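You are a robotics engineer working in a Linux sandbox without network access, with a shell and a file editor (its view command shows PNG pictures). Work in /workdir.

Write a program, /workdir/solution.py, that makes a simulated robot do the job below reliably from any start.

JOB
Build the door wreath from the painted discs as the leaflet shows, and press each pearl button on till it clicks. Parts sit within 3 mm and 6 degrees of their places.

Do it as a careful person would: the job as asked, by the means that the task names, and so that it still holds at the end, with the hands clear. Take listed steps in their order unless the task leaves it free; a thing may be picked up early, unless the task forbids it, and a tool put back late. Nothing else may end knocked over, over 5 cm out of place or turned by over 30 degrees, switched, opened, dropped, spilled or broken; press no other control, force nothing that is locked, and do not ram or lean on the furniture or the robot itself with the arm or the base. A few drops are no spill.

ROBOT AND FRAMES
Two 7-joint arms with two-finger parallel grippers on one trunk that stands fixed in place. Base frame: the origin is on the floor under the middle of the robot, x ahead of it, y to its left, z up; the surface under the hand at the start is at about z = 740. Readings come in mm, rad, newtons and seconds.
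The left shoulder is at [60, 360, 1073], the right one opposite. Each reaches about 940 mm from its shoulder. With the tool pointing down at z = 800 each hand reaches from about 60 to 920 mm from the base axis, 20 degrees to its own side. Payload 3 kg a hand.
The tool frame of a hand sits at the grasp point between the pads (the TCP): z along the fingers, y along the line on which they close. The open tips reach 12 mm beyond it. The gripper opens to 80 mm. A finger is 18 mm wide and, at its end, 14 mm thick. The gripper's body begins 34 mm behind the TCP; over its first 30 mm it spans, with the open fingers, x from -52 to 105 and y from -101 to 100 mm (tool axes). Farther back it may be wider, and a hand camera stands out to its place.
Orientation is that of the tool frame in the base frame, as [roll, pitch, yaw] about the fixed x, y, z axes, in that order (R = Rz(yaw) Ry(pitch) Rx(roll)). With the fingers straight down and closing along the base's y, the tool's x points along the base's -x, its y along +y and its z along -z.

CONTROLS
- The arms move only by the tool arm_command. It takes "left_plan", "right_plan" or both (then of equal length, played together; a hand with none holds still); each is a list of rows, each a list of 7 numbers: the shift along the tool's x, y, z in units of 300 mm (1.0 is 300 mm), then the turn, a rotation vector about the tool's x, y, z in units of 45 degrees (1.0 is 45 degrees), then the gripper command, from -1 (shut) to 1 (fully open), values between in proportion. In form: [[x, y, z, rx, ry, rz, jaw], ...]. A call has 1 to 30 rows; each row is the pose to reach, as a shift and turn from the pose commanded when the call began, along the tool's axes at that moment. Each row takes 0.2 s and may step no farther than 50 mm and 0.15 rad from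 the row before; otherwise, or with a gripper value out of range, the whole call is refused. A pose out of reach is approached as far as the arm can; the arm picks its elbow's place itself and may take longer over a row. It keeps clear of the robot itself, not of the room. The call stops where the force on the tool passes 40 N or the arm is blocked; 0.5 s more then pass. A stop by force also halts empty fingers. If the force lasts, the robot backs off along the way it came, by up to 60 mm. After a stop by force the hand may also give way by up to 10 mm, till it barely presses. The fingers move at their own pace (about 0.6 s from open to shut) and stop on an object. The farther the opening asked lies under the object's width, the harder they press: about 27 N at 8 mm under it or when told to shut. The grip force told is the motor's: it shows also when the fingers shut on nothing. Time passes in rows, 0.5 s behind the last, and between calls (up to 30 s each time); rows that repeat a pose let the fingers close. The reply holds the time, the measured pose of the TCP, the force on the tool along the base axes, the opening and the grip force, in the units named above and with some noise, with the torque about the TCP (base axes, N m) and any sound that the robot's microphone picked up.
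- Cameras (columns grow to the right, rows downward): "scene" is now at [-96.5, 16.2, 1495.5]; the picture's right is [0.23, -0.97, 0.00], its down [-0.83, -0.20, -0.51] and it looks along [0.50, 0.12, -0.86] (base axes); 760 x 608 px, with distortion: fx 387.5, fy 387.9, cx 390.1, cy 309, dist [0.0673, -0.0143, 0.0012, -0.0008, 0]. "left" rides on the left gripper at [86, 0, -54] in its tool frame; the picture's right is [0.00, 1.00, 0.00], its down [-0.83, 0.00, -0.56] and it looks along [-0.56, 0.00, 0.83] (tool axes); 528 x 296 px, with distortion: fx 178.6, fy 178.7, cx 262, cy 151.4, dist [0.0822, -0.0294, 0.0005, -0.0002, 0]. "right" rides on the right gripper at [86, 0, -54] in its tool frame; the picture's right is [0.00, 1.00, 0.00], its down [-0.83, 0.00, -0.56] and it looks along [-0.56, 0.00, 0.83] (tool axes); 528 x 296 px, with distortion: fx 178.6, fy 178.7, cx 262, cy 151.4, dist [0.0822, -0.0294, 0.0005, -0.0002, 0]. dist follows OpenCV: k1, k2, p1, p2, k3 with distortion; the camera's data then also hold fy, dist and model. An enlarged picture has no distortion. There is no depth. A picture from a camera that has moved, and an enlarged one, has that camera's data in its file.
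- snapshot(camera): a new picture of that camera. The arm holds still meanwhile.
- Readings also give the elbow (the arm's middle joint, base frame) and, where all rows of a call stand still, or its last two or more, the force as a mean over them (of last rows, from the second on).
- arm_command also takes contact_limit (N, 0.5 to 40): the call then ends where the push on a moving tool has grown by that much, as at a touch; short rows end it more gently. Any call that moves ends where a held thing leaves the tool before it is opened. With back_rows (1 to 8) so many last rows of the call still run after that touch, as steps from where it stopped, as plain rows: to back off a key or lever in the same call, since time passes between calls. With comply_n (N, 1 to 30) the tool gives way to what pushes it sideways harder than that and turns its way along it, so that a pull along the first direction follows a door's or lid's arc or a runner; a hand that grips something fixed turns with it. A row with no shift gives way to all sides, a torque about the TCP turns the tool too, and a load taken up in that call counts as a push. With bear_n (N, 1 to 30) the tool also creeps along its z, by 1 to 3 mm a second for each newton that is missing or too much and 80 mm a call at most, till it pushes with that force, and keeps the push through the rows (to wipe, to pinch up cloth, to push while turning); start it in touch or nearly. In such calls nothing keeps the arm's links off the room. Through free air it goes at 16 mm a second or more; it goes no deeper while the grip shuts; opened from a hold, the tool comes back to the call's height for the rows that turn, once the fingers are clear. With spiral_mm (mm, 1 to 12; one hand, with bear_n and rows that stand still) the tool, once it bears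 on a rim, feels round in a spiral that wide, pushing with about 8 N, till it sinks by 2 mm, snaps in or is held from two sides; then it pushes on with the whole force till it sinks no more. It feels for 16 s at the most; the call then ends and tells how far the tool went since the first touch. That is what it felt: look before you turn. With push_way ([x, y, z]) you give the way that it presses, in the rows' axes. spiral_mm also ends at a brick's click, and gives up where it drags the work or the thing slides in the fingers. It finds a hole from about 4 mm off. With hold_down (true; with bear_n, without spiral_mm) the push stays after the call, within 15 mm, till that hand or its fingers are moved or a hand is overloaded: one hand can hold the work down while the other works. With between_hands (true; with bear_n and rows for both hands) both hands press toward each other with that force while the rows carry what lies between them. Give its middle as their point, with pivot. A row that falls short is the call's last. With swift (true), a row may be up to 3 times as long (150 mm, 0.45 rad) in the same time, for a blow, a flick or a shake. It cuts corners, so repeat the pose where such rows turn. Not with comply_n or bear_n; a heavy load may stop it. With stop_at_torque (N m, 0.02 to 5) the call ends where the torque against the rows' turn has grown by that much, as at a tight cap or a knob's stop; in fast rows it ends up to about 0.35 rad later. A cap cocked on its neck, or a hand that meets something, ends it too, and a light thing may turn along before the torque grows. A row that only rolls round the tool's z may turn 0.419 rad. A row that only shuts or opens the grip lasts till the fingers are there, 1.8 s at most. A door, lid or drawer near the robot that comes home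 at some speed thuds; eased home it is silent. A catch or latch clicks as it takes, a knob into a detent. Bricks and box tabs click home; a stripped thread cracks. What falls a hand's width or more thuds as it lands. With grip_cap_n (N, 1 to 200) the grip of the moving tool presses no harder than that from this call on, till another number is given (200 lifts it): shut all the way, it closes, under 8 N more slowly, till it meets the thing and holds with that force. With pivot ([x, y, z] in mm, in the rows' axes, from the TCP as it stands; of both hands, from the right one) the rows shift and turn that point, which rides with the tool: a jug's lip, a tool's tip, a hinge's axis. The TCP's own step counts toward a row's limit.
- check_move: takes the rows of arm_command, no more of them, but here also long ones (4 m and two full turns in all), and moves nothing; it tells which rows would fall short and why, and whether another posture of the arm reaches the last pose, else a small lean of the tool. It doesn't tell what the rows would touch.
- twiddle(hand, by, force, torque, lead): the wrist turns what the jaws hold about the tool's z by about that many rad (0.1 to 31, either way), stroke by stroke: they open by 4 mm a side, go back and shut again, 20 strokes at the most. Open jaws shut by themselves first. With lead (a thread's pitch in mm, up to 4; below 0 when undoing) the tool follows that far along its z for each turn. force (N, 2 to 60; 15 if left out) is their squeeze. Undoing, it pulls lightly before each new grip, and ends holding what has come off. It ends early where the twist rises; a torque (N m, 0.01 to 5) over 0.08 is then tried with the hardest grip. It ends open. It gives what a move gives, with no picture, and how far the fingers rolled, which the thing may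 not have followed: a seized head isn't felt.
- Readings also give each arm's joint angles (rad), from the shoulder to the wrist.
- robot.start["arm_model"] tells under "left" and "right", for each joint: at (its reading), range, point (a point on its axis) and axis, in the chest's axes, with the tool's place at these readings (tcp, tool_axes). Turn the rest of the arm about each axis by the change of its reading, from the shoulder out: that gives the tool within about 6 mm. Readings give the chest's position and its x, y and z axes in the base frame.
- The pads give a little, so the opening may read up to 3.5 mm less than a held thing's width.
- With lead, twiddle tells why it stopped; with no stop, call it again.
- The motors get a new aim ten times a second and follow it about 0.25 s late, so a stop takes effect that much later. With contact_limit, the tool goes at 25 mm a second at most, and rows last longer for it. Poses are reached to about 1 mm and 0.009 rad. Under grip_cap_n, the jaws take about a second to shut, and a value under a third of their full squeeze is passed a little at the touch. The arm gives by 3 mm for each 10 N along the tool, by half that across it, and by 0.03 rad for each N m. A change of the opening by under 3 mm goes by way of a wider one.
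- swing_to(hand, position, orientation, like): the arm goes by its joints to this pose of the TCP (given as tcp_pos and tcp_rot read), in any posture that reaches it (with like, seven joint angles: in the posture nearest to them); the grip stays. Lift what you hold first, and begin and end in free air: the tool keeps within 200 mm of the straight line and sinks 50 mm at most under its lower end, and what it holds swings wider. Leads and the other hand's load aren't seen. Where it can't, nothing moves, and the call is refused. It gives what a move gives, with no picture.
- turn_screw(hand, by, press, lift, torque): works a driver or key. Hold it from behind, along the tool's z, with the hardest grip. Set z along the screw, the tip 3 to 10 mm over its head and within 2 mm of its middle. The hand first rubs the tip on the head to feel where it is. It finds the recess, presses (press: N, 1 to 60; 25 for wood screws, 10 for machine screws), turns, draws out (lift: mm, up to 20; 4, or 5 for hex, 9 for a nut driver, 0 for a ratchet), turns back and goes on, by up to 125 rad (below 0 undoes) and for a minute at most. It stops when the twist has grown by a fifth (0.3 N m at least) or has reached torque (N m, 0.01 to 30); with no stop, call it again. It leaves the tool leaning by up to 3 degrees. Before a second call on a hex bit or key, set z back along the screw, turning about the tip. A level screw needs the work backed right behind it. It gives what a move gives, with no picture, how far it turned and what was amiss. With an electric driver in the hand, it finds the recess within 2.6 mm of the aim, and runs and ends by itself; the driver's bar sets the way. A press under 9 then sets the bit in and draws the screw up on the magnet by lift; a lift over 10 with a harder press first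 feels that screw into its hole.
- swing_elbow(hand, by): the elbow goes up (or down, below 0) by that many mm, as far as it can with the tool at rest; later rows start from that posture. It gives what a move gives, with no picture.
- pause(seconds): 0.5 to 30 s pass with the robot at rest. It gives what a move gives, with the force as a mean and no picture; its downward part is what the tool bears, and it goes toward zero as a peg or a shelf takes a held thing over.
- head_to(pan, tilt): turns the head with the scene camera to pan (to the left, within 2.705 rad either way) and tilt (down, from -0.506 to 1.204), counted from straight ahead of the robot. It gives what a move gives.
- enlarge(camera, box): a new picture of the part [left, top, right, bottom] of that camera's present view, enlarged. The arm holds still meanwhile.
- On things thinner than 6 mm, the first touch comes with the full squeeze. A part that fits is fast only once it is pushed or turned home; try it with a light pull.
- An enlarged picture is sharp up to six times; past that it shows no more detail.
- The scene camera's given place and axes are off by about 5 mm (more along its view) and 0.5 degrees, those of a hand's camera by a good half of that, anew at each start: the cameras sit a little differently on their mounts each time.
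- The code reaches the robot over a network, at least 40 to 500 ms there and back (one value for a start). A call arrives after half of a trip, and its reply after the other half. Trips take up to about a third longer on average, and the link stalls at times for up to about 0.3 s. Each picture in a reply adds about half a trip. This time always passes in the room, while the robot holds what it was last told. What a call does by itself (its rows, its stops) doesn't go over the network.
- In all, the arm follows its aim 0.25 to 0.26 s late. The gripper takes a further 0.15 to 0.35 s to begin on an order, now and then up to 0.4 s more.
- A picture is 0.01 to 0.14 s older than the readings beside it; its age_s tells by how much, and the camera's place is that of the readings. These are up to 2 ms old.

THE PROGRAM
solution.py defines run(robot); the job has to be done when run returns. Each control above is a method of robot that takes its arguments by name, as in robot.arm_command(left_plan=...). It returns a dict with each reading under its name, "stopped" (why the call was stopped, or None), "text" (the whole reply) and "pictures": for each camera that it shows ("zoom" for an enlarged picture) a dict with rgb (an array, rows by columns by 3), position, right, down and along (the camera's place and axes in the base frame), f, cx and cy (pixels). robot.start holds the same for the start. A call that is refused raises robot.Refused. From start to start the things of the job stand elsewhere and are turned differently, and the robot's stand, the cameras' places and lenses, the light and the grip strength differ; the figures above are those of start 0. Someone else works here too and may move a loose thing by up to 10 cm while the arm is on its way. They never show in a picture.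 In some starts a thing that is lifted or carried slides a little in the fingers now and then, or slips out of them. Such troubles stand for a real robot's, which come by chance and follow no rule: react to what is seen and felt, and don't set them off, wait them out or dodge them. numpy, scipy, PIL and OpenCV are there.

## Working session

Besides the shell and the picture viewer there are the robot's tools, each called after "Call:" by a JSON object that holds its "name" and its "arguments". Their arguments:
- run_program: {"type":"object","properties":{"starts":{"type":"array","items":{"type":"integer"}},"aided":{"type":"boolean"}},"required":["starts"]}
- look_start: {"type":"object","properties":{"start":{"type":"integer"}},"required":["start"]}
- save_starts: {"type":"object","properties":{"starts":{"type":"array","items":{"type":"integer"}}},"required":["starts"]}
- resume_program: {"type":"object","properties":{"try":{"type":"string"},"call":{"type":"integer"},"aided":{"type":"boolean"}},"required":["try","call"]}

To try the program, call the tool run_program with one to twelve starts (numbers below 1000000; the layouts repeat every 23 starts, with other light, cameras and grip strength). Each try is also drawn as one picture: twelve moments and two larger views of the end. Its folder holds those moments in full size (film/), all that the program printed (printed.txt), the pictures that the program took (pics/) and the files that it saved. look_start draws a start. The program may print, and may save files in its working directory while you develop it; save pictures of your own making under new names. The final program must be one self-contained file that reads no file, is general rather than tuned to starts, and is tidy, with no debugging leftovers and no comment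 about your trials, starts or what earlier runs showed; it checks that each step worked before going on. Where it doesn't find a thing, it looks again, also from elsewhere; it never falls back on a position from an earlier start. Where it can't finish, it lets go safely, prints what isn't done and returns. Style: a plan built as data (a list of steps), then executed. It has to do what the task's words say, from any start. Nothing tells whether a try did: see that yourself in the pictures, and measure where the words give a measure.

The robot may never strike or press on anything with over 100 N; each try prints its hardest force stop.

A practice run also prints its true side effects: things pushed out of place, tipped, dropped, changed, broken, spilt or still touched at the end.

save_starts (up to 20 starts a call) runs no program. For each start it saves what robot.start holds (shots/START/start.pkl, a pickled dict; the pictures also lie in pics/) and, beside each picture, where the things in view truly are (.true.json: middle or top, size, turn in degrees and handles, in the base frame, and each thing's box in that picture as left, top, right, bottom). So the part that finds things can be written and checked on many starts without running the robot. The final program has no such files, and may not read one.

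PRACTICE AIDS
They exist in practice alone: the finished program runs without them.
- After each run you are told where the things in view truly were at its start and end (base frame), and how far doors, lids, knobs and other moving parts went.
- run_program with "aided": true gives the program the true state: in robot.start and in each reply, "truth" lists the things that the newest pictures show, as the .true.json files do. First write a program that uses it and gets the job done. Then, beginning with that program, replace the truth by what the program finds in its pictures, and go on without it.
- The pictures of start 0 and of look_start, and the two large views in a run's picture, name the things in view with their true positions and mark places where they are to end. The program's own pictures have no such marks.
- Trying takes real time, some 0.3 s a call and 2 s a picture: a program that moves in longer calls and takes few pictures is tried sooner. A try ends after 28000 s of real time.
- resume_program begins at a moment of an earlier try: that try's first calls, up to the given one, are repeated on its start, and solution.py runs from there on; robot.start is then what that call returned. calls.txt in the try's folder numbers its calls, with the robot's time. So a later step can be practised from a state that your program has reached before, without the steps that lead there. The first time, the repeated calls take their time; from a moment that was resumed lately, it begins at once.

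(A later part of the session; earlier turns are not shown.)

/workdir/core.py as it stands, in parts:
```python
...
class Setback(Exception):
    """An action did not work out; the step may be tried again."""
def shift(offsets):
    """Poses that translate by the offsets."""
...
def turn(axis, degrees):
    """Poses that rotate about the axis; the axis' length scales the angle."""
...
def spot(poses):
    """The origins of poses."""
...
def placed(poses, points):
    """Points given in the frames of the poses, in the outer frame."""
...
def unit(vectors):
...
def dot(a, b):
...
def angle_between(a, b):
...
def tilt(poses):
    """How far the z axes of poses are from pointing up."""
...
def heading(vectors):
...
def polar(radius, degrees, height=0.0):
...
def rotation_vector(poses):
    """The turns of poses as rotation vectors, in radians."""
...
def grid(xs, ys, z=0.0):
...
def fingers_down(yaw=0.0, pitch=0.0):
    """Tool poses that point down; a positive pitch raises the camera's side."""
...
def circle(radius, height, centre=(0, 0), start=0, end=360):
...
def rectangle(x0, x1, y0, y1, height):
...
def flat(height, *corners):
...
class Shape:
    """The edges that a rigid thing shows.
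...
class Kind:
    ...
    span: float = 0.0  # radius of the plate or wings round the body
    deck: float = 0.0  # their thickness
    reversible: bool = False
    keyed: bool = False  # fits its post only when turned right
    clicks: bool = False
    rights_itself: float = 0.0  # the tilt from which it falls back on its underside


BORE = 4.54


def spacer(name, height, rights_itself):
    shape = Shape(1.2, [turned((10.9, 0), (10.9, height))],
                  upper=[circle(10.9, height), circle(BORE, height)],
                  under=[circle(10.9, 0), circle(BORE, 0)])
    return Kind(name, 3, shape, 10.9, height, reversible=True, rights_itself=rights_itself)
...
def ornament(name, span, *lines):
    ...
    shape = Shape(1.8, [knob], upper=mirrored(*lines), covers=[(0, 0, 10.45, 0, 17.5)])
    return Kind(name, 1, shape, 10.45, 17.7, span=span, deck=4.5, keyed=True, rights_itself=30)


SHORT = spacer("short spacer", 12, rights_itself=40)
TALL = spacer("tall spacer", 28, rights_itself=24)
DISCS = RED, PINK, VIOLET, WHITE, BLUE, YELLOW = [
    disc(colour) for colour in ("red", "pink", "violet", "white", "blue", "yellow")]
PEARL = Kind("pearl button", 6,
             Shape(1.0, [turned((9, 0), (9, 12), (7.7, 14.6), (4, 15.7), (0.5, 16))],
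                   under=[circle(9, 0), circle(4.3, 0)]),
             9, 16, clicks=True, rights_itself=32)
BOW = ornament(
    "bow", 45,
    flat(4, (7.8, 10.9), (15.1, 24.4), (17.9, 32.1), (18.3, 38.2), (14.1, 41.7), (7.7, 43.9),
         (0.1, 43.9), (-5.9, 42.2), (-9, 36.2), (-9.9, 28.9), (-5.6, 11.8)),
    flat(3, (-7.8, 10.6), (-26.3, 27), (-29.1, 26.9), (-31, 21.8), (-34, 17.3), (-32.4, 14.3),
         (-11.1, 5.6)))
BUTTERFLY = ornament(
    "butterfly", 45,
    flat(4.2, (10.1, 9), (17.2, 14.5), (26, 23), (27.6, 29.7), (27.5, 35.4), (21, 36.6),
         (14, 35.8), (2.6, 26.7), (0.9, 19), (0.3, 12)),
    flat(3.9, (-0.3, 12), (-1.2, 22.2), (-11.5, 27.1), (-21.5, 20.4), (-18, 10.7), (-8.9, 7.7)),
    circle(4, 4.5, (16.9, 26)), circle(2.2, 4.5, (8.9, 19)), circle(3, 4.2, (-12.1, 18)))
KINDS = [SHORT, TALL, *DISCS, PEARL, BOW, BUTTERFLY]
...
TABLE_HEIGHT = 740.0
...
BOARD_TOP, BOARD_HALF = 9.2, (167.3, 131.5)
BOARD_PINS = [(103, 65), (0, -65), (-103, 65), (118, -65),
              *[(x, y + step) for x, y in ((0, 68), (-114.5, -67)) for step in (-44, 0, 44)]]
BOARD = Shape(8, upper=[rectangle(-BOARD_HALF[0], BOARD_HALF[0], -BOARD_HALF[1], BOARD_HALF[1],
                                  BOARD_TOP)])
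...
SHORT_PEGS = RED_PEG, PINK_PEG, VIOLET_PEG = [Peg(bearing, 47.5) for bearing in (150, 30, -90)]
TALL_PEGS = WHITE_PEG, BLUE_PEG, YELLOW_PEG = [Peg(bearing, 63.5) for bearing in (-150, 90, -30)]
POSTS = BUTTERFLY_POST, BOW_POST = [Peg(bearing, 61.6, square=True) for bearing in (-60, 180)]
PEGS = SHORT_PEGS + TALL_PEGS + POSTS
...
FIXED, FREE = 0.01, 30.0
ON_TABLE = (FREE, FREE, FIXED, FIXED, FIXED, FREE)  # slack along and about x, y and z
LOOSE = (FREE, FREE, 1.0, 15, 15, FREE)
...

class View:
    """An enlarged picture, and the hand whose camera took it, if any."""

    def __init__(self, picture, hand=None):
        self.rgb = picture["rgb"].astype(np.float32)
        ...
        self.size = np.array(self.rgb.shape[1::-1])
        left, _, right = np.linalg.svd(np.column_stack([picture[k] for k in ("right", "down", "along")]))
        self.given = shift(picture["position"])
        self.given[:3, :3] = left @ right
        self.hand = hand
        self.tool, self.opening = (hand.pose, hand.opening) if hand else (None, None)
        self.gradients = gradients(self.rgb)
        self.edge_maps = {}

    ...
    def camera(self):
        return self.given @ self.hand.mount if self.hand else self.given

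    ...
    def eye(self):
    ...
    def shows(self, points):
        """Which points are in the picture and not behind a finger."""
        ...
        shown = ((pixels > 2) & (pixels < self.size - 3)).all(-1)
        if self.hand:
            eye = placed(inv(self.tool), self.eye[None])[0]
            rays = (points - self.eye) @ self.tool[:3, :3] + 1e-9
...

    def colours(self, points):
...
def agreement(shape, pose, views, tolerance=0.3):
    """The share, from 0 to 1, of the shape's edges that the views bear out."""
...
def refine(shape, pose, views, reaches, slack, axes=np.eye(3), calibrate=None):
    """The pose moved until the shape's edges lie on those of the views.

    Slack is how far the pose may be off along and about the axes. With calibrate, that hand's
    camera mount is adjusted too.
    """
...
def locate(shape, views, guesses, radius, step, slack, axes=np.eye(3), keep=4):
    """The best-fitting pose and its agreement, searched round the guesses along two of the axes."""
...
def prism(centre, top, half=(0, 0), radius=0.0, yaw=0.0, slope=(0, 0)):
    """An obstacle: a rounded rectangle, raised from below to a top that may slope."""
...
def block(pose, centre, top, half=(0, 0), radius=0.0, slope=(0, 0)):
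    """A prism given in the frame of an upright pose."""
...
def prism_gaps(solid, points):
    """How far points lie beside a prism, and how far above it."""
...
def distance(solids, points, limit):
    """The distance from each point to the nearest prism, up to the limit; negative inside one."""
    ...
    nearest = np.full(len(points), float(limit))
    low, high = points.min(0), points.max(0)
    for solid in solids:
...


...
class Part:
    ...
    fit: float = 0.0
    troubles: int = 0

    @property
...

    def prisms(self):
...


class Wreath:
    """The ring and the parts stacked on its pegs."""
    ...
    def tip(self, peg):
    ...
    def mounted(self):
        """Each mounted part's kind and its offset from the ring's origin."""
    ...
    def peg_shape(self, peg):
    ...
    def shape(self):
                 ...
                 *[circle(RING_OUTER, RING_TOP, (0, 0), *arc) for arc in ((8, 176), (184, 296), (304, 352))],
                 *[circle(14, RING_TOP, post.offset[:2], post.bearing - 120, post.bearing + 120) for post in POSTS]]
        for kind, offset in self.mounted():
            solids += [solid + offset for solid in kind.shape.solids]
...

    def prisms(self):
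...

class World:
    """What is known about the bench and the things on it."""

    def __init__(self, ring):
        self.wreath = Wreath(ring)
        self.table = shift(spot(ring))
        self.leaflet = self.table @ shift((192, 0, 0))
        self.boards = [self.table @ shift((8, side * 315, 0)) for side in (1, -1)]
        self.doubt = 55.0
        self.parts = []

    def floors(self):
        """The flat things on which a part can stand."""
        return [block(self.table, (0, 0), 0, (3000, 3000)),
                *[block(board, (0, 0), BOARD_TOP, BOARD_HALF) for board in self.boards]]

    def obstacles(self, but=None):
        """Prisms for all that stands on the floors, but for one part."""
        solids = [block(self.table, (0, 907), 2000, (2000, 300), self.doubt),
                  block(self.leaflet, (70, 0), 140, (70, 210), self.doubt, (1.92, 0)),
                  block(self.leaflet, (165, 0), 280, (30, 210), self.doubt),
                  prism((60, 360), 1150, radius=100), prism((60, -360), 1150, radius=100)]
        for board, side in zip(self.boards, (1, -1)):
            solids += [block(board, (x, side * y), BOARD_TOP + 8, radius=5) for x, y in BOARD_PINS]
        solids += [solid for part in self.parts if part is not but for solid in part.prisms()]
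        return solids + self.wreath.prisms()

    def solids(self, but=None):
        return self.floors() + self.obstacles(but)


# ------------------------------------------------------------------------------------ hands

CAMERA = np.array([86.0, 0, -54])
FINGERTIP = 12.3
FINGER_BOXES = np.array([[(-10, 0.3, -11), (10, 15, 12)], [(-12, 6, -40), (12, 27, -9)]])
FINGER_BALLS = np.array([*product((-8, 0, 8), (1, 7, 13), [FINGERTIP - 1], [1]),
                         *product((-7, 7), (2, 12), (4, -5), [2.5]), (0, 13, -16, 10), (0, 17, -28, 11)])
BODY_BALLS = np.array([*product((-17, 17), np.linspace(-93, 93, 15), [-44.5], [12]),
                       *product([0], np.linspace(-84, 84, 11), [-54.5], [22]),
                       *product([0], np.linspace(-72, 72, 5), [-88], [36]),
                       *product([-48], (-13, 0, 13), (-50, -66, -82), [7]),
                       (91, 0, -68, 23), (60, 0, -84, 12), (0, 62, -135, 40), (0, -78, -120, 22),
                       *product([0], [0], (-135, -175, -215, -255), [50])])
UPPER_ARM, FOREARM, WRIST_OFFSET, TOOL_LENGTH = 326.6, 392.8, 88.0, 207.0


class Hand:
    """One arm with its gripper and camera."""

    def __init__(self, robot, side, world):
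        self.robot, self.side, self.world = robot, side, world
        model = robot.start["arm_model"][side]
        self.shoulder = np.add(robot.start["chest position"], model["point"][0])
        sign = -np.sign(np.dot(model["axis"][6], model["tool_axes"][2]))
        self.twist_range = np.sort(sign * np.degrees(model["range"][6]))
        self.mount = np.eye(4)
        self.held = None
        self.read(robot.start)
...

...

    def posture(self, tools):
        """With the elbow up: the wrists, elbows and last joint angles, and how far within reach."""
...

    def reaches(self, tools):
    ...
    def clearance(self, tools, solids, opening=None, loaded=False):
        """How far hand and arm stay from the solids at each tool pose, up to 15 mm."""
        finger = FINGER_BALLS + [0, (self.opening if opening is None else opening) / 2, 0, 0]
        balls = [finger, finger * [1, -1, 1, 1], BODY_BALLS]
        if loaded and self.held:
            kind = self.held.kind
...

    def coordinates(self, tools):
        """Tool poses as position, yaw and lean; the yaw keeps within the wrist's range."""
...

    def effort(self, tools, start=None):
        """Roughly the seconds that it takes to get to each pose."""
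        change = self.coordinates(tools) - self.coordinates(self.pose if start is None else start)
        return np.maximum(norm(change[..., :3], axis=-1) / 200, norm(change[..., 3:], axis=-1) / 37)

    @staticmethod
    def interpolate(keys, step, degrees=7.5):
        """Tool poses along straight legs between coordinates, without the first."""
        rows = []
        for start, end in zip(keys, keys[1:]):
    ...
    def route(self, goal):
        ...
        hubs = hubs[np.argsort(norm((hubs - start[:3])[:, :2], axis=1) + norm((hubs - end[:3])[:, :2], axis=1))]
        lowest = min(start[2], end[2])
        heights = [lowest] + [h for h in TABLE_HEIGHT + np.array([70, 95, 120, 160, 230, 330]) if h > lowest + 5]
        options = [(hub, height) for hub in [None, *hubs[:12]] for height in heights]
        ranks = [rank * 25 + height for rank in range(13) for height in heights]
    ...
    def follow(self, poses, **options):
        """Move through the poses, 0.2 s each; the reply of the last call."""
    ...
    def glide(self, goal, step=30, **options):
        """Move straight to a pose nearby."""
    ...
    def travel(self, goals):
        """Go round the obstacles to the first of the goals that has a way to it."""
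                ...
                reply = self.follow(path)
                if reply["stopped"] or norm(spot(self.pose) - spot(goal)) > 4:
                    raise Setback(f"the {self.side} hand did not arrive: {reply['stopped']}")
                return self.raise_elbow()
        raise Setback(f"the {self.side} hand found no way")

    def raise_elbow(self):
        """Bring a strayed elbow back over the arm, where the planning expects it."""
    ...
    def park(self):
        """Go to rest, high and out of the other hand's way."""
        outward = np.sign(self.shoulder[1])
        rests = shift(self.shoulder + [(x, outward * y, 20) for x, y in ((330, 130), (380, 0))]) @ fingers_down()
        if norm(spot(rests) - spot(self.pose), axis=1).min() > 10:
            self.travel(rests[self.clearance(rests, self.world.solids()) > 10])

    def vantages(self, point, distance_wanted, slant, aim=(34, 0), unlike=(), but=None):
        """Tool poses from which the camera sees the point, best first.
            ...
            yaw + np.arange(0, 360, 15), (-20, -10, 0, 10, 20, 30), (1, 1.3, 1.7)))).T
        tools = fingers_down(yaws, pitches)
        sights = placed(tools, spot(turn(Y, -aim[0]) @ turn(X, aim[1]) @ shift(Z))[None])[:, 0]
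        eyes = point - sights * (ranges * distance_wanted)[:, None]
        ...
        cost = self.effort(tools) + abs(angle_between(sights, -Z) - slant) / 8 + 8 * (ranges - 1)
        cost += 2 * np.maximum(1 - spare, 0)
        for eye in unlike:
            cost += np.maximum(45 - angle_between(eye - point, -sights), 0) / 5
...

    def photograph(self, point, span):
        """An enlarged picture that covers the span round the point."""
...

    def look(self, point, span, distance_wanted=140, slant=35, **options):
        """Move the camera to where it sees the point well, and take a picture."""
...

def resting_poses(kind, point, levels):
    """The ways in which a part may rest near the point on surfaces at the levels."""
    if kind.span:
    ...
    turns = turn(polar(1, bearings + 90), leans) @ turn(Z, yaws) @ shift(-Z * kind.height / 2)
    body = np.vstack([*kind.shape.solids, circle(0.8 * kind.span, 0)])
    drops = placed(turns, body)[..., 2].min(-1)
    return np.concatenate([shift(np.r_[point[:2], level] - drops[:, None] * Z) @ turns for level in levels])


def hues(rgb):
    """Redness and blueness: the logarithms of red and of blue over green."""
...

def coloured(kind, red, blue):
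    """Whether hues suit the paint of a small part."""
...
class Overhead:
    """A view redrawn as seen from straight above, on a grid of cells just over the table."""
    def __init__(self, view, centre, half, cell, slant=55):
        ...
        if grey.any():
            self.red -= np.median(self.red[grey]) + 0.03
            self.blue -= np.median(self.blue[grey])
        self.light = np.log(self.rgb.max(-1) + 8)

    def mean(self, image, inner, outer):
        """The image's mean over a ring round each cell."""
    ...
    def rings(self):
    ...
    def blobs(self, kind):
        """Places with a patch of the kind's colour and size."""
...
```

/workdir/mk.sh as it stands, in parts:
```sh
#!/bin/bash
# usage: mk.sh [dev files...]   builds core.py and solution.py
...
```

View /workdir/v/b.png

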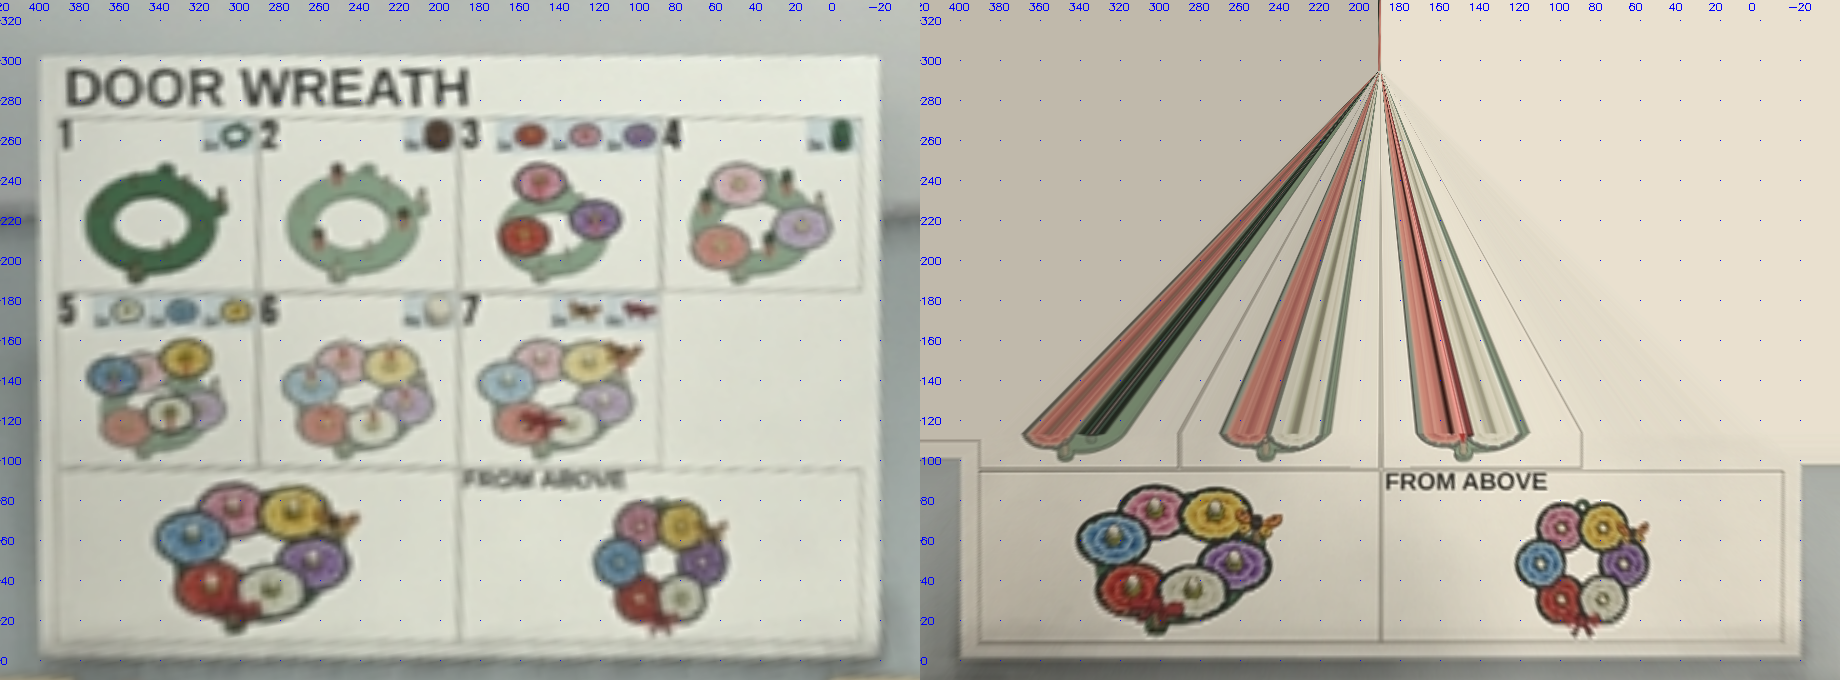

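```bash
cd /workdir; cat > t5.py <<'EOF'
from rec import *
def undist(p):
    K=np.array([[p['f'],0,p['cx']],[0,p['fy'],p['cy']],[0,0,1]]); K2=K.copy(); K2[1,1]=p['f']
    q=dict(p); q['rgb']=cv2.undistort(p['rgb'],K,np.array(p['dist']),None,K2); return q
face=lambda r: r[:,[0,1,0]]*[np.tan(np.radians(30)),1,1]
LEAF=Shape(8,upper=[face(rectangle(5.7,265.5,-210,210,0)),face(rectangle(12.7,238.7,-201,201,0))])
TAB=Shape(12,upper=[flat(0,(-200,400),(-200,-600),(300,-600))])
ims=[]
for k in map(int,sys.argv[1:]):
    S=pickle.load(open(f'shots/{k}/start.pkl','rb')); import json
    T=json.load(open(f'shots/{k}/pics/000_scene.true.json'))['things']
    v=View(undist(S['pictures']['scene'])); ring=[t for t in T if 'ring' in t['name']][0]
    c=np.r_[ring['centre'][:2],740]
    p,f=locate(LEAF,[v],shift(c+[192,0,0])@turn(Z,np.arange(-6,7,3)),70,5,ON_TABLE)
    q,g=locate(TAB,[v],shift(c)@turn(Z,np.arange(-6,7,3)),70,5,ON_TABLE)
    print(k,ring['centre'],ring['yaw'],ring['foot_top_z'],'leaf',spot(p),'%.1f %.2f'%(heading(p[:3,0]),f),'table',spot(q),'%.1f %.2f'%(heading(q[:3,0]),g),spot(p)-spot(q))
    ims.append(draw(v,TAB,q,draw(v,LEAF,p))[:450])
mont(ims,3,'v/a.png',.8)
EOF
python3 t5.py 0 1 2 3 4 5 6 7 8 9 10 11
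```

```text
0 [448.0, 190.0, 772.0] -90.0 [740.0, 803.0] leaf [650.52 200.53 740.  ] 0.2 0.49 table [458.8  196.85 740.  ] 0.2 0.80 [191.72   3.68   0.  ]
1 [548.0, 140.0, 772.0] -90.0 [740.0, 803.0] leaf [741.4  130.11 740.  ] -0.1 0.42 table [550.59 127.26 740.  ] -0.1 0.82 [190.8    2.85  -0.  ]
2 [521.0, 189.0, 772.0] -91.0 [740.0, 803.0] leaf [696.86 188.89 740.  ] 0.3 0.39 table [501.34 180.66 740.  ] 0.1 0.82 [195.52   8.22   0.  ]
3 [598.0, 90.0, 772.0] -90.0 [740.0, 803.0] leaf [767.51  82.82 740.  ] 2.7 0.42 table [589.68  80.85 740.  ] 0.6 0.68 [177.82   1.97   0.  ]
4 [548.0, 290.0, 772.0] -90.0 [740.0, 803.0] leaf [749.36 281.74 740.  ] 0.5 0.44 table [555.57 276.78 740.  ] 0.0 0.84 [193.78   4.95   0.  ]
5 [548.0, 240.0, 772.0] -90.0 [740.0, 803.0] leaf [738.74 239.46 740.  ] 0.8 0.41 table [545.3  230.54 740.  ] 0.4 0.88 [193.45   8.92   0.  ]
6 [501.0, 133.0, 772.0] -90.0 [740.0, 803.0] leaf [700.01 203.64 740.  ] 2.7 0.29 table [505.49 137.86 740.  ] 0.4 0.81 [194.52  65.78   0.  ]
7 [438.0, 264.0, 772.0] -89.0 [740.0, 803.0] leaf [651.35 240.45 740.  ] 1.0 0.44 table [454.85 235.96 740.  ] -0.1 0.77 [196.5   4.5   0. ]
8 [515.0, 177.0, 772.0] -90.0 [740.0, 803.0] leaf [692.38 203.45 740.  ] 0.0 0.44 table [500.85 201.99 740.  ] 0.2 0.84 [191.54   1.46   0.  ]
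9 [469.0, 261.0, 772.0] -89.0 [740.0, 803.0] leaf [634.92 238.21 740.  ] 0.1 0.41 table [437.11 231.17 740.  ] 0.1 0.78 [197.8    7.03   0.  ]
10 [462.0, 172.0, 772.0] -91.0 [740.0, 803.0] leaf [637.6  154.48 740.  ] -1.9 0.47 table [443.33 136.7  740.  ] -0.2 0.75 [194.28  17.79  -0.  ]
11 [602.0, 237.0, 772.0] -93.0 [740.0, 803.0] leaf [800.55 242.5  740.  ] -0.6 0.36 table [605.31 235.95 740.  ] -0.4 0.83 [195.24   6.55  -0.  ]
```

View /workdir/v/a.png

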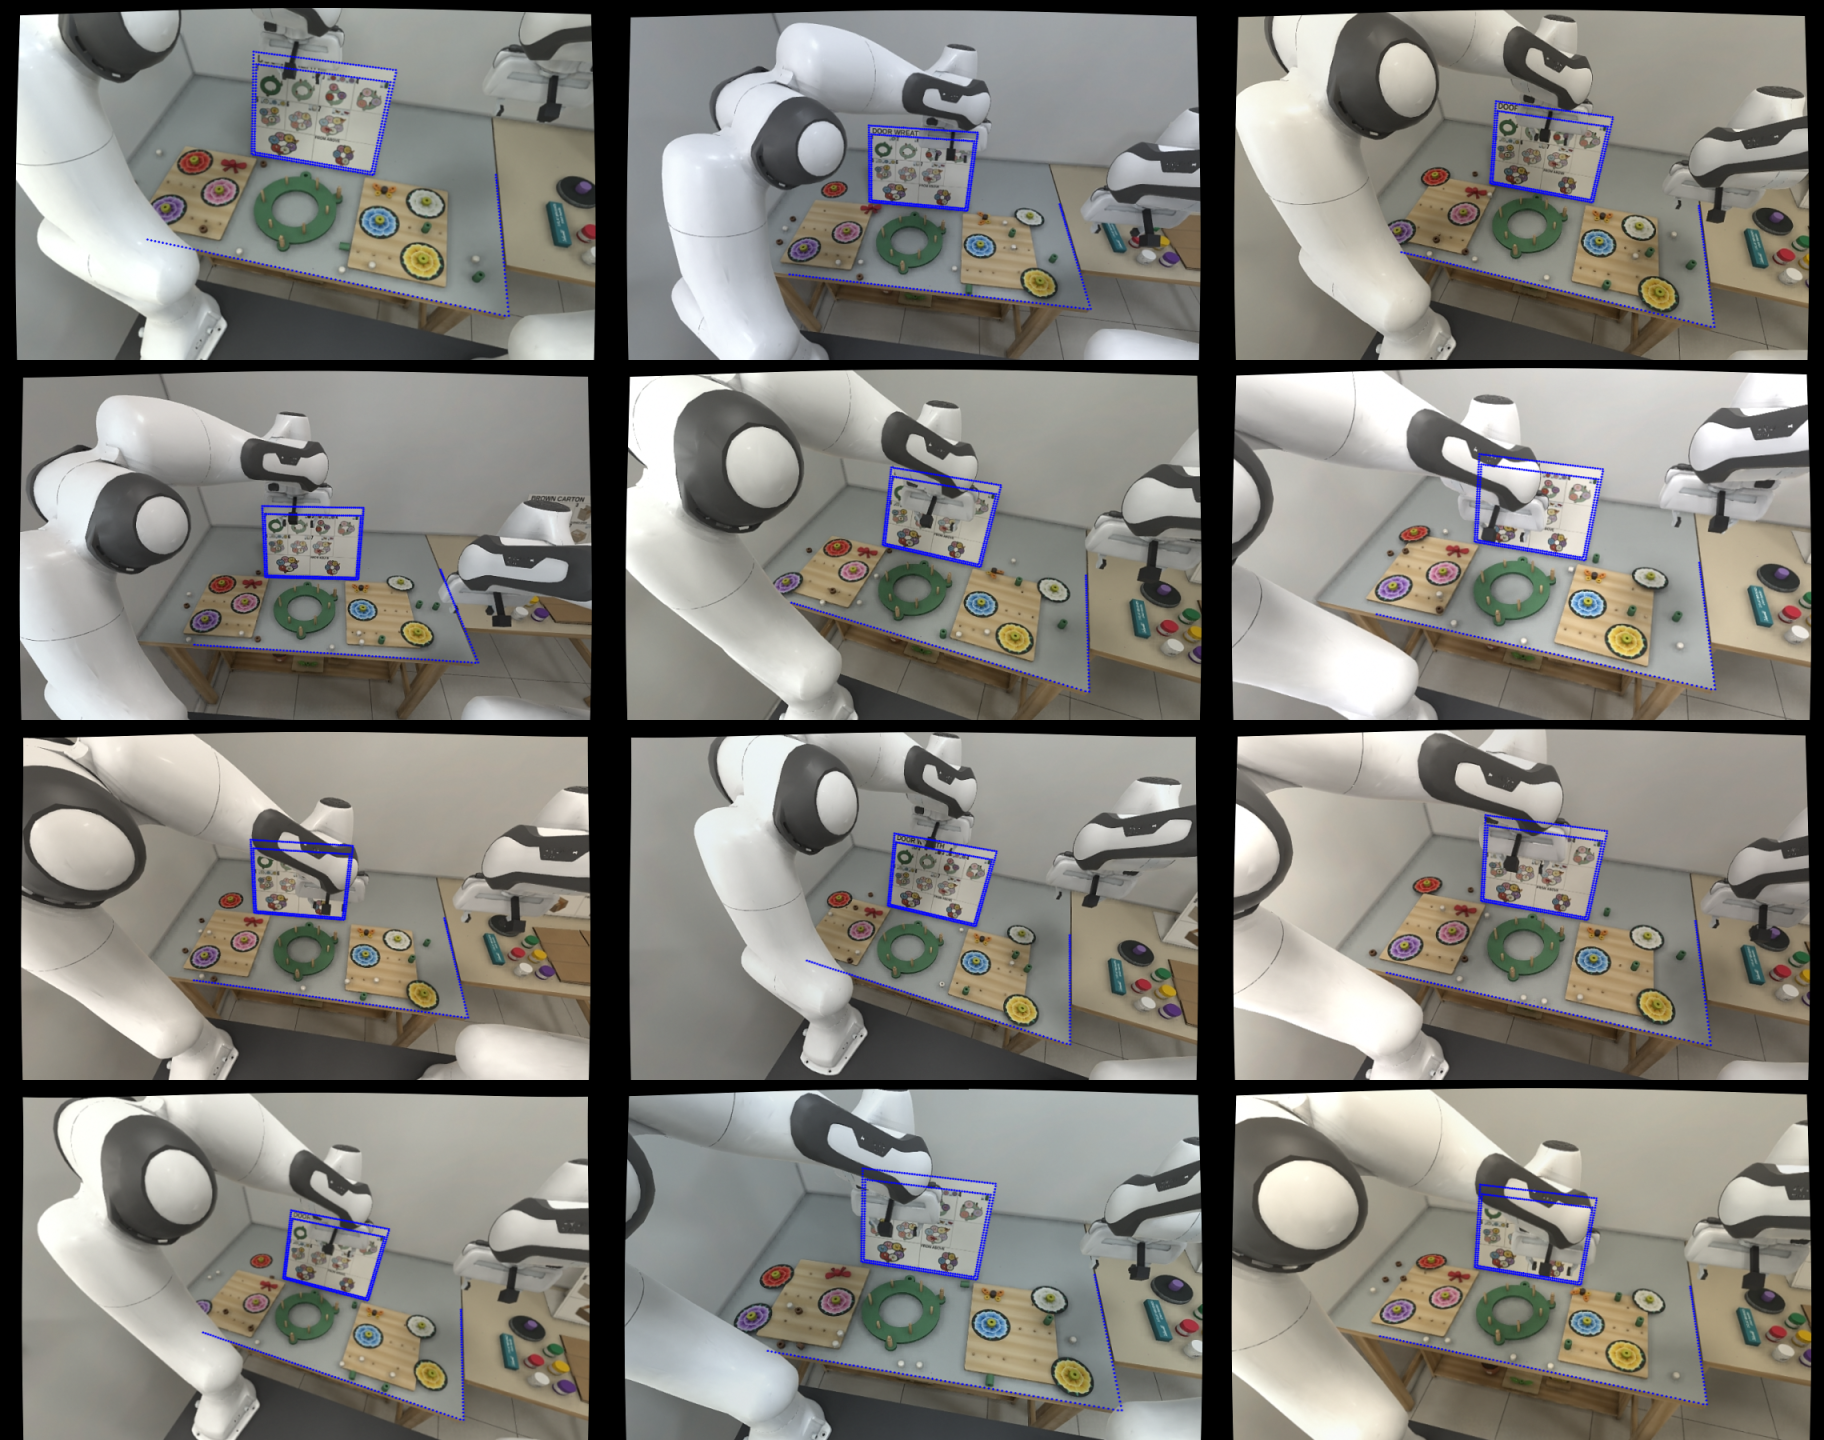

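```bash
cd /workdir; cp -r src old/src_v1; python3 - <<'EOF'
import re
def sub(path, old, new, count=1):
    s=open(path).read(); assert old in s, (path, old); open(path,'w').write(s.replace(old,new) if count==0 else s.replace(old,new,count))
# ---- shapes
p='src/b_shapes.py'
sub(p,'''    deck: float = 0.0  # their thickness
''','''    deck: float = 0.0  # their thickness
    crown: float = 0.0  # height of the body's rounded top
''')
sub(p,'''    rights_itself: float = 0.0  # the tilt from which it falls back on its underside
''','''    rights_itself: float = 0.0  # the tilt from which it falls back on its underside

    @property
    def extent(self):
        return max(self.span, self.radius)

    def lowest(self, poses):
        """The height of the part's lowest point in each pose."""
        return placed(poses, np.vstack([*self.shape.solids, circle(0.9 * self.span, 0)]))[..., 2].min(-1)
''')
sub(p,'span=span, deck=4.5, keyed=True, rights_itself=30)','span=span, deck=4.5, crown=1.4, keyed=True,\n                rights_itself=30)')
sub(p,'9, 16, clicks=True','9, 16, crown=4, clicks=True')
sub(p,'''BOARD = Shape(8,''','''TABLE_FRONT, TABLE_HALF = -200.0, 600.0
TABLE = Shape(12, upper=[flat(0, (TABLE_FRONT, 400), (TABLE_FRONT, -TABLE_HALF), (300, -TABLE_HALF))])
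LEAFLET_AHEAD, LEAFLET_HALF, LEAFLET_TOP, LEAFLET_SLOPE = 191.0, 210.0, 265.5, 1.732
LEAFLET = Shape(8, upper=[frame[:, [0, 1, 0]] / [LEAFLET_SLOPE, 1, 1] for frame in (
    rectangle(5.7, LEAFLET_TOP, -LEAFLET_HALF, LEAFLET_HALF, 0), rectangle(12.7, 238.7, -201, 201, 0))])
BOARD_PLACES = [(8, 315, 0), (8, -315, 0)]
BOARD = Shape(8,''')
# ---- vision
p='src/c_vision.py'
sub(p,'''class View:
    """An enlarged picture, and the hand whose camera took it, if any."""

    def __init__(self, picture, hand=None):''','''def camera_pose(picture):
    """The camera's pose as the robot gives it: x to the right, y down and z along the view."""
    left, _, right = np.linalg.svd(np.column_stack([picture[key] for key in ("right", "down", "along")]))
    pose = shift(picture["position"])
    pose[:3, :3] = left @ right
    return pose


class View:
    """An enlarged picture, and the camera that took it."""

    def __init__(self, picture, source):''')
sub(p,'''        left, _, right = np.linalg.svd(np.column_stack([picture[k] for k in ("right", "down", "along")]))
        self.given = shift(picture["position"])
        self.given[:3, :3] = left @ right
        self.hand = hand
        self.tool, self.opening = (hand.pose, hand.opening) if hand else (None, None)
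''','''        self.given = camera_pose(picture)
        self.source, self.tool, self.opening = source, source.pose, source.opening
''')
sub(p,'return self.given @ self.hand.mount if self.hand else self.given','return self.given @ self.source.mount')
sub(p,'        if self.hand:\n','        if self.tool is not None:\n')
sub(p,'''With calibrate, that hand's
    camera mount is adjusted too.''','''With calibrate, that camera's
    mount is adjusted too.''')
open(p,'a').write('''class Camera:
    """A camera that may sit a little off its given place; the mount is that difference."""
    pose = opening = None  # of the gripper that it rides on

    def __init__(self, robot, name):
        picture = robot.start["pictures"][name]
        self.robot, self.name = robot, name
        self.frame = np.array(picture["rgb"].shape[1::-1])
        self.focal, self.centre = picture["f"], np.array([picture["cx"], picture["cy"]])
        self.distortion = picture["dist"][:2]
        self.placement = camera_pose(picture)
        self.mount = np.eye(4)
        self.cast = np.zeros(2)

    def enlarge(self, corner, size):
        box = np.round(np.r_[corner, corner + size]).astype(int).tolist()
        return View(self.robot.enlarge(camera=self.name, box=box)["pictures"]["zoom"], self)

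    def photograph(self, point, span):
        """An enlarged picture that covers the span round the point."""
        local = placed(inv(self.placement @ self.mount), point[None])[0]
        ray = local[:2] / local[2]
        bulge = 1 + np.dot(self.distortion, min(ray @ ray, 2) ** np.array([1, 2]))
        share = np.clip(self.focal * span * norm(local) / local[2] ** 2 / self.frame[1], 1 / 6, 1)
        size = self.frame * share
        return self.enlarge(np.clip(self.centre + self.focal * bulge * ray - size / 2, 0, self.frame - size), size)


class Head(Camera):
    """The scene camera."""

    def __init__(self, robot):
        super().__init__(robot, "scene")

    def face(self, point):
        """Turn toward the point and take a whole picture."""
        sight = point - spot(self.placement)
        dip = np.arctan2(-sight[2], norm(sight[:2]))
        self.robot.head_to(pan=float(np.radians(heading(sight))), tilt=float(np.clip(dip, 0, 1.2)))
        view = self.enlarge(np.zeros(2), self.frame)
        self.placement = view.given
        return view


''')
# ---- world
p='src/d_world.py'
s=open(p).read()
s=s[:s.index('class World:')]+'''class World:
    """What is known about the bench and the things on it."""

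    def __init__(self):
        self.table = self.leaflet = None
        self.boards = []
        self.wreath = Wreath(None)
        self.parts = []
        self.doubt = 20.0  # how far the fixtures may be from where they were seen

    def loose(self, kind):
        return [part for part in self.parts if part.kind is kind]

    def missing(self, kind):
        """How many parts of the kind are neither mounted nor known to lie somewhere."""
        return kind.count - len(self.loose(kind)) - sum(stack.count(kind) for stack in self.wreath.stacks.values())

    def on_table(self, points, margin=0.0):
        x, y, _ = placed(inv(self.table), points).T
        return (x > TABLE_FRONT + margin) & (abs(y) < TABLE_HALF - margin)

    def floors(self):
        """The flat things on which a part can stand."""
        return [block(self.table, (0, 0), 0, (3000, 3000)),
                *[block(board, (0, 0), BOARD_TOP, BOARD_HALF) for board in self.boards]]

    def pins(self):
        return [block(board, (x, side * y), BOARD_TOP + 8, radius=4)
                for board, side in zip(self.boards, (1, -1)) for x, y in BOARD_PINS]

    def surroundings(self):
        """The wall, the things on the next bench, the leaflet and the robot's shoulders."""
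        depth = LEAFLET_TOP / LEAFLET_SLOPE / 2
        return [block(self.table, (0, TABLE_HALF + 305), 2000, (2000, 300), self.doubt),
                block(self.table, (300, -TABLE_HALF - 350), 100, (350, 300)),
                block(self.table, (400, -TABLE_HALF - 600), 300, (350, 300)),
                block(self.leaflet, (depth, 0), LEAFLET_TOP / 2 + 2 * self.doubt, (depth, LEAFLET_HALF),
                      self.doubt, (LEAFLET_SLOPE, 0)),
                block(self.leaflet, (2 * depth + 20, 0), LEAFLET_TOP + self.doubt, (25, LEAFLET_HALF), self.doubt),
                prism((60, 360), 1150, radius=100), prism((60, -360), 1150, radius=100)]

    def things(self, but=None):
        """The wreath and the loose parts, but for one."""
        return self.wreath.prisms() + [solid for part in self.parts if part is not but for solid in part.prisms()]

    def obstacles(self, but=None):
        return self.surroundings() + self.pins() + self.things(but)

    def solids(self, but=None):
        return self.floors() + self.obstacles(but)

    def levels(self, point, but=None):
        """The heights of the surfaces on which a part near the point may rest."""
        levels = []
        surfaces = self.floors() + [solid for solid in self.things(but) if solid[5] > 20]
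        for solid in sorted(surfaces, key=lambda solid: -solid[2]):
            beside = prism_gaps(solid, point)[0]
            if beside < 14 and not any(abs(solid[2] - level) < 2 for level in levels):
                levels.append(solid[2])
            if beside < -20:
                break
        return levels

    def hidden(self, point, eye, solids):
        """Whether one of the solids covers the point, as seen from the eye."""
        heights = TABLE_HEIGHT + np.r_[BOARD_TOP + 0.7, np.arange(13, 76, 3), np.arange(80, 270, 10)]
        line = point + np.outer((heights - point[2]) / (eye - point)[2], eye - point)
        return distance(solids, line[heights < eye[2]], 5).min() < 0.5


'''
open(p,'w').write(s)
sub(p,'''    troubles: int = 0
''','')
sub(p,'''                  *[circle(14''' if False else '''for post in POSTS]]
        for kind, offset''','''for post in POSTS]]
        for kind, offset''')
# ---- hands
p='src/e_hands.py'
s=open(p).read()
s=s.replace('self.side','self.name').replace('class Hand:','class Hand(Camera):')
s=s.replace('''    def __init__(self, robot, side, world):
        self.robot, self.name, self.world = robot, side, world
        model = robot.start["arm_model"][side]
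''','''    def __init__(self, robot, name, world):
        super().__init__(robot, name)
        self.world = world
        model = robot.start["arm_model"][name]
''')
a=s.index('        self.mount = np.eye(4)\n        self.held'); b=s.index('    def posture')
s=s[:a]+'''        self.lens = inv(self.tool_pose(robot.start)) @ self.placement
        self.read(robot.start)
        self.jaw = self.opening  # the opening that is asked for
        self.held = None  # the part in the fingers, with its pose in the tool frame
        self.mishaps = []  # tool poses at which something went wrong

    def tool_pose(self, reply):
        pose = shift(reply[self.name + "_tcp_pos"])
        pose[:3, :3] = Rotation.from_euler("xyz", reply[self.name + "_tcp_rot"]).as_matrix()
        return pose

    def read(self, reply):
        self.pose = self.tool_pose(reply)
        self.placement = self.pose @ self.lens
        self.opening = reply[self.name + "_gripper_width"]
        self.elbow = np.array(reply[self.name + "_elbow"])
        return reply

'''+s[b:]
a=s.index('    def photograph'); b=s.index('    def look(')
s=s[:a]+s[b:]
s=s.replace('''    def effort(self, tools, start=None):
        """Roughly the seconds that it takes to get to each pose."""
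        change = self.coordinates(tools) - self.coordinates(self.pose if start is None else start)
        return np.maximum(norm(change[..., :3], axis=-1) / 200, norm(change[..., 3:], axis=-1) / 37)
''','''    def effort(self, tools, start=None):
        """Roughly the seconds that it takes to get to each pose, and more for an awkward one."""
        change = self.coordinates(tools) - self.coordinates(self.pose if start is None else start)
        cost = np.maximum(norm(change[..., :3], axis=-1) / 200, norm(change[..., 3:], axis=-1) / 37)
        for mishap in self.mishaps:
            near = norm(spot(tools) - spot(mishap), axis=-1) < 40
            cost += near * np.maximum(60 - np.degrees(norm(rotation_vector(inv(mishap) @ tools), axis=-1)), 0) / 6
        return cost + 2 * np.maximum(1 - self.posture(tools)[3], 0)
''')
s=s.replace('''        cost += 2 * np.maximum(1 - spare, 0)
''','')
s=s.replace('''        lowest = min(start[2], end[2])
        heights = [lowest] + [h for h in TABLE_HEIGHT + np.array([70, 95, 120, 160, 230, 330]) if h > lowest + 5]
''','''        lowest = max(min(start[2], end[2]), SAFE_HEIGHT)
        heights = [lowest] + [h for h in TABLE_HEIGHT + np.array([120, 160, 230, 330]) if h > lowest + 5]
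''')
s=s.replace('''UPPER_ARM, FOREARM, WRIST_OFFSET, TOOL_LENGTH = 326.6, 392.8, 88.0, 207.0
''','''UPPER_ARM, FOREARM, WRIST_OFFSET, TOOL_LENGTH = 326.6, 392.8, 88.0, 207.0
SAFE_HEIGHT = TABLE_HEIGHT + 95  # the hands cross the table no lower than this
''')
s=s.replace('''                if reply["stopped"] or norm(spot(self.pose) - spot(goal)) > 4:
                    raise''','''                if reply["stopped"] or norm(spot(self.pose) - spot(goal)) > 4:
                    self.mishaps.append(goal)
                    raise''')
s=s.replace('''    def raise_elbow(self):''','''    def settle(self, goal):
        """Move straight to a pose nearby, and trim off what is left."""
        for _ in range(4):
            if self.glide(goal)["stopped"]:
                raise Setback(f"the {self.name} hand was stopped")
            if norm(spot(self.pose) - spot(goal)) < 0.3:
                break

    def touch(self, goal, newtons):
        """Move slowly toward a pose until something resists; how far is left to go, and the reply."""
        way = unit(spot(goal) - spot(self.pose))
        reply = self.glide(goal, step=3, contact_limit=newtons)
        return dot(spot(goal) - spot(self.pose), way), reply

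    def set_jaw(self, opening):
        self.jaw = opening
        self.follow(np.array([self.pose]))

    def rise(self, height, step=10):
        if self.glide(shift(Z * height) @ self.pose, step)["stopped"]:
            raise Setback(f"the {self.name} hand was stopped on its way up")

    def release(self, height=35):
        """Open just enough to let go, and draw the fingers up."""
        self.held = None
        self.set_jaw(min(self.opening + 11, 80))
        self.rise(height)

    def withdraw(self):
        """Go up and back to before the shoulder, while nothing is known of the bench."""
        start, end = self.coordinates(self.pose), self.coordinates(shift(self.shoulder + RESTS[-1]) @ fingers_down())
        self.follow(self.interpolate([start, np.r_[start[:2], max(start[2], end[2]), start[3:]], end], 45))

    def raise_elbow(self):''')
s=s.replace('''        outward = np.sign(self.shoulder[1])
        rests = shift(self.shoulder + [(x, outward * y, 20) for x, y in ((330, 130), (380, 0))]) @ fingers_down()
        if norm(spot(rests) - spot(self.pose), axis=1).min() > 10:
            self.travel(rests[self.clearance(rests, self.world.solids()) > 10])
''','''        rests = shift(self.shoulder + RESTS * [1, np.sign(self.shoulder[1]), 1]) @ fingers_down()
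        rests = rests[self.clearance(rests, self.world.solids()) > 10]
        if not (norm(spot(rests[:1]) - spot(self.pose), axis=1) < 10).any():
            self.travel(rests)
''')
s=s.replace('''SAFE_HEIGHT = TABLE_HEIGHT + 95''','''RESTS = np.array([(330, 130, 20), (360, 65, 20), (380, 0, 20)])  # ahead of, outside and over the shoulder
SAFE_HEIGHT = TABLE_HEIGHT + 95''')
open(p,'w').write(s)
# ---- finding
p='src/f_finding.py'
sub(p,'''def resting_poses(kind, point, levels):
    """The ways in which a part may rest near the point on surfaces at the levels."""''','''def resting_poses(kind, point, eye, levels):
    """The ways in which a part, seen from the eye at the point, may rest on surfaces at the levels."""''')
sub(p,'''    body = np.vstack([*kind.shape.solids, circle(0.8 * kind.span, 0)])
    drops = placed(turns, body)[..., 2].min(-1)
    return np.concatenate([shift(np.r_[point[:2], level] - drops[:, None] * Z) @ turns for level in levels])
''','''    sight = (eye - point) / (eye - point)[2]
    return np.concatenate([shift(point + np.outer(level - kind.lowest(turns) - point[2], sight)) @ turns
                           for level in levels])
''')
sub(p,'''            self.red -= np.median(self.red[grey]) + 0.03
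            self.blue -= np.median(self.blue[grey])
''','''            view.source.cast = np.array([np.median(self.red[grey]) + 0.03, np.median(self.blue[grey])])
        self.red, self.blue = self.red - view.source.cast[0], self.blue - view.source.cast[1]
''')
sub(p,'''def coloured(kind''','''PETAL_HUES = {RED: (0.78, -0.15), PINK: (0.25, 0.07), VIOLET: (0.21, 0.34),
              WHITE: (-0.02, -0.06), BLUE: (-0.3, 0.18), YELLOW: (0.07, -0.45)}


def coloured(kind''')
EOF
cat > src/g_survey.py <<'EOF'
GOOD_FIT, POOR_FIT = 0.55, 0.42
TILES = grid([70], (400, 0, -400))  # of the scene camera's pictures, on the table
STATIONS = grid((-90, 170), (450, 150, -150, -450))  # where the hands look for hidden parts


class Surveyor:
    """Finds the things on the bench and keeps the world up to date."""

    def __init__(self, robot, world):
        self.world = world
        self.head = Head(robot)
        self.hands = [Hand(robot, name, world) for name in ("left", "right")]
        self.calibrated = False
        self.mirages = []  # places where a close look showed no part

    def use(self, hand):
        """The hand, with the other one out of its way."""
        for other in self.hands:
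            if other is not hand:
                other.park()
        return hand

    def nearest_hand(self, point):
        return min(self.hands, key=lambda hand: norm(hand.shoulder - point))

    def survey(self):
        """Find the fixtures and the loose parts afresh."""
        if self.world.table is None:
            self.find_bench()
        if not self.calibrated:
            self.calibrate()
        self.scan_from_above(KINDS)
        for station in placed(self.world.table, STATIONS):
            if not any(self.world.missing(kind) for kind in KINDS):
                return
            hand = self.use(self.nearest_hand(station))
            goals = hand.vantages(station, 300, 15, aim=(22, 0))[:12]
            if len(goals):
                hand.travel(goals)
                self.scan(hand.photograph(station, 400), station, KINDS)
        self.mirages.clear()

    def find_bench(self):
        """Look about for the ring, and take the table and the leaflet from there."""
        for hand in self.hands:
            hand.withdraw()
        for target in polar(550, np.array([15, -30, 60, -75]), TABLE_HEIGHT):
            if self.find_ring(self.head.face(target), target):
                world = self.world
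                self.place_table(self.head.face(spot(world.wreath.pose)), shift(spot(world.wreath.pose)))
                world.leaflet = world.table @ shift(X * LEAFLET_AHEAD)
                return
        raise Setback("the ring is not to be seen")

    def find_ring(self, view, centre):
        """Whether the ring is found, wherever it lies in the view."""
        wreath = self.world.wreath
        overhead = Overhead(view, centre, (450, 750), 4, 75)
        places = [point for point, _ in overhead.rings()[:3]]
        if wreath.pose is not None:
            places.insert(0, spot(wreath.pose))
        for place in places:
            near = view.source.photograph(place, 520)
            guesses = shift((*place[:2], TABLE_HEIGHT)) @ turn(Z, np.arange(0, 360, 4))
            pose, fit = locate(wreath.shape(), [near], guesses, 120 if wreath.mounted() else 32, 4, ON_TABLE)
            if fit > GOOD_FIT:
                wreath.pose = pose
                return True
        return False

    @staticmethod
    def fixture(shape, views, guess, radius, least):
        pose, fit = locate(shape, views, guess @ turn(Z, np.arange(-12, 13, 2)), radius, 4, ON_TABLE)
        if fit < least:
            raise Setback("the bench does not look as expected")
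        return pose

    def place_table(self, view, guess):
        self.world.table = self.fixture(TABLE, [view], guess, 130, POOR_FIT)

    def scan_from_above(self, kinds):
        """Find the fixtures, and parts of the kinds, with the scene camera."""
        world, head = self.world, self.head
        self.use(None)
        whole = head.enlarge(np.zeros(2), head.frame)
        self.place_table(whole, world.table)
        world.leaflet = self.fixture(LEAFLET, [whole], world.table @ shift(X * LEAFLET_AHEAD), 130, 0.25)
        if not self.find_ring(whole, spot(world.table)):
            raise Setback("the ring is not to be seen")
        centres = placed(world.table, TILES)
        tiles = [head.photograph(centre, 600) for centre in centres]
        world.boards = [self.fixture(BOARD, [tile], world.table @ shift(place), 110, 0.25)
                        for tile, place in zip(tiles[::2], BOARD_PLACES)]
        world.parts = []
        for tile, centre in zip(tiles, centres):
            self.scan(tile, centre, kinds)
        return tiles

    def calibrate(self):
        """Calibrate each hand's camera on a disc, and the scene camera on both of these discs."""
        self.head.mount = np.eye(4)
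        tiles = self.scan_from_above(DISCS)
        discs = []
        for hand in self.hands:
            handy = hand.shoulder * [0, 0.6, 0] + 450 * X + TABLE_HEIGHT * Z
            choices = [part for part in self.world.parts if part not in discs]
            if not choices:
                raise Setback("too few discs are to be seen")
            discs.append(min(choices, key=lambda part: norm(part.middle - handy) + 300 * self.doubted(part.middle)))
            try:
                self.use(hand).calibrate(discs[-1])
            except Setback:
                self.mirages.append(discs[-1].middle)
                raise
        both = Shape(2.5, upper=[placed(part.pose, line) for part in discs for line in part.kind.shape.upper])
        offset, _ = locate(both, tiles, [np.eye(4)], 36, 2, ON_TABLE)
        self.head.mount = shift(-spot(offset) @ self.head.placement[:3, :3])
        refine(both, np.eye(4), tiles, (5, 4, 3, 2, 1, 1), [FIXED] * 6, calibrate=self.head)
        if min(agreement(part.kind.shape, part.pose, tiles, 1) for part in discs) < GOOD_FIT:
            raise Setback("the cameras disagree about the discs")
        self.calibrated, self.world.doubt, self.mirages = True, 3.0, []

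    def doubted(self, point):
        return sum(norm((point - mirage)[:2]) < 15 for mirage in self.mirages)

    def scan(self, view, centre, kinds):
        """Add the parts of the kinds that the view hints at and an enlarged picture bears out."""
        world, overhead = self.world, Overhead(view, centre, (300, 300), 1.5, 55 if view.tool is not None else 70)
        wanted = [kind for kind in DISCS if kind in kinds and world.missing(kind)]
        if wanted:
            found = list(self.sightings(view, overhead.discs(), wanted[0]))
            misfits = [[norm(self.petal_hue(part, near) - PETAL_HUES[kind]) for kind in wanted] for part, near in found]
            for row, column in zip(*linear_sum_assignment(np.reshape(misfits, (-1, len(wanted))))):
                if misfits[row][column] < 0.3:
                    world.parts.append(Part(wanted[column], found[row][0].pose, found[row][0].fit))
        for kind in (BOW, BUTTERFLY, TALL, SHORT, PEARL):
            if kind in kinds and (world.loose(kind) or world.missing(kind)):
                for part, _ in self.sightings(view, overhead.blobs(kind), kind):
                    world.parts.append(part)
                    if world.missing(kind) < 0:
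                        world.parts.remove(min(world.loose(kind), key=lambda other: other.fit))

    def sightings(self, view, hints, kind):
        """The new parts of the kind at the hinted places, each with its enlarged picture."""
        world = self.world
        for point, _ in hints:
            known = world.surroundings() + world.things()
            if not world.on_table(point[None])[0] or world.hidden(point, view.eye, known):
                continue
            near = view.source.photograph(point, 2.4 * kind.extent + 30)
            part = self.examine(kind, [near], point, 8 + kind.span / 4)
            if part.fit > POOR_FIT and not (self.calibrated and self.doubted(part.middle)):
                yield part, near

    @staticmethod
    def petal_hue(part, view):
        petals = placed(part.pose, np.vstack([circle(radius, 1) for radius in range(22, 46, 3)]))
        return np.median(hues(view.colours(petals)), axis=1) - view.source.cast

    def examine(self, kind, views, point, radius, but=None):
        """The part of the kind that best explains the views near the point."""
        levels = self.world.levels(point, but)
        guesses = resting_poses(kind, point, views[-1].eye, levels)
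        step = 2 if kind.span else 1
        pose, fit = locate(kind.shape, views, guesses, radius, step, LOOSE, keep=6)
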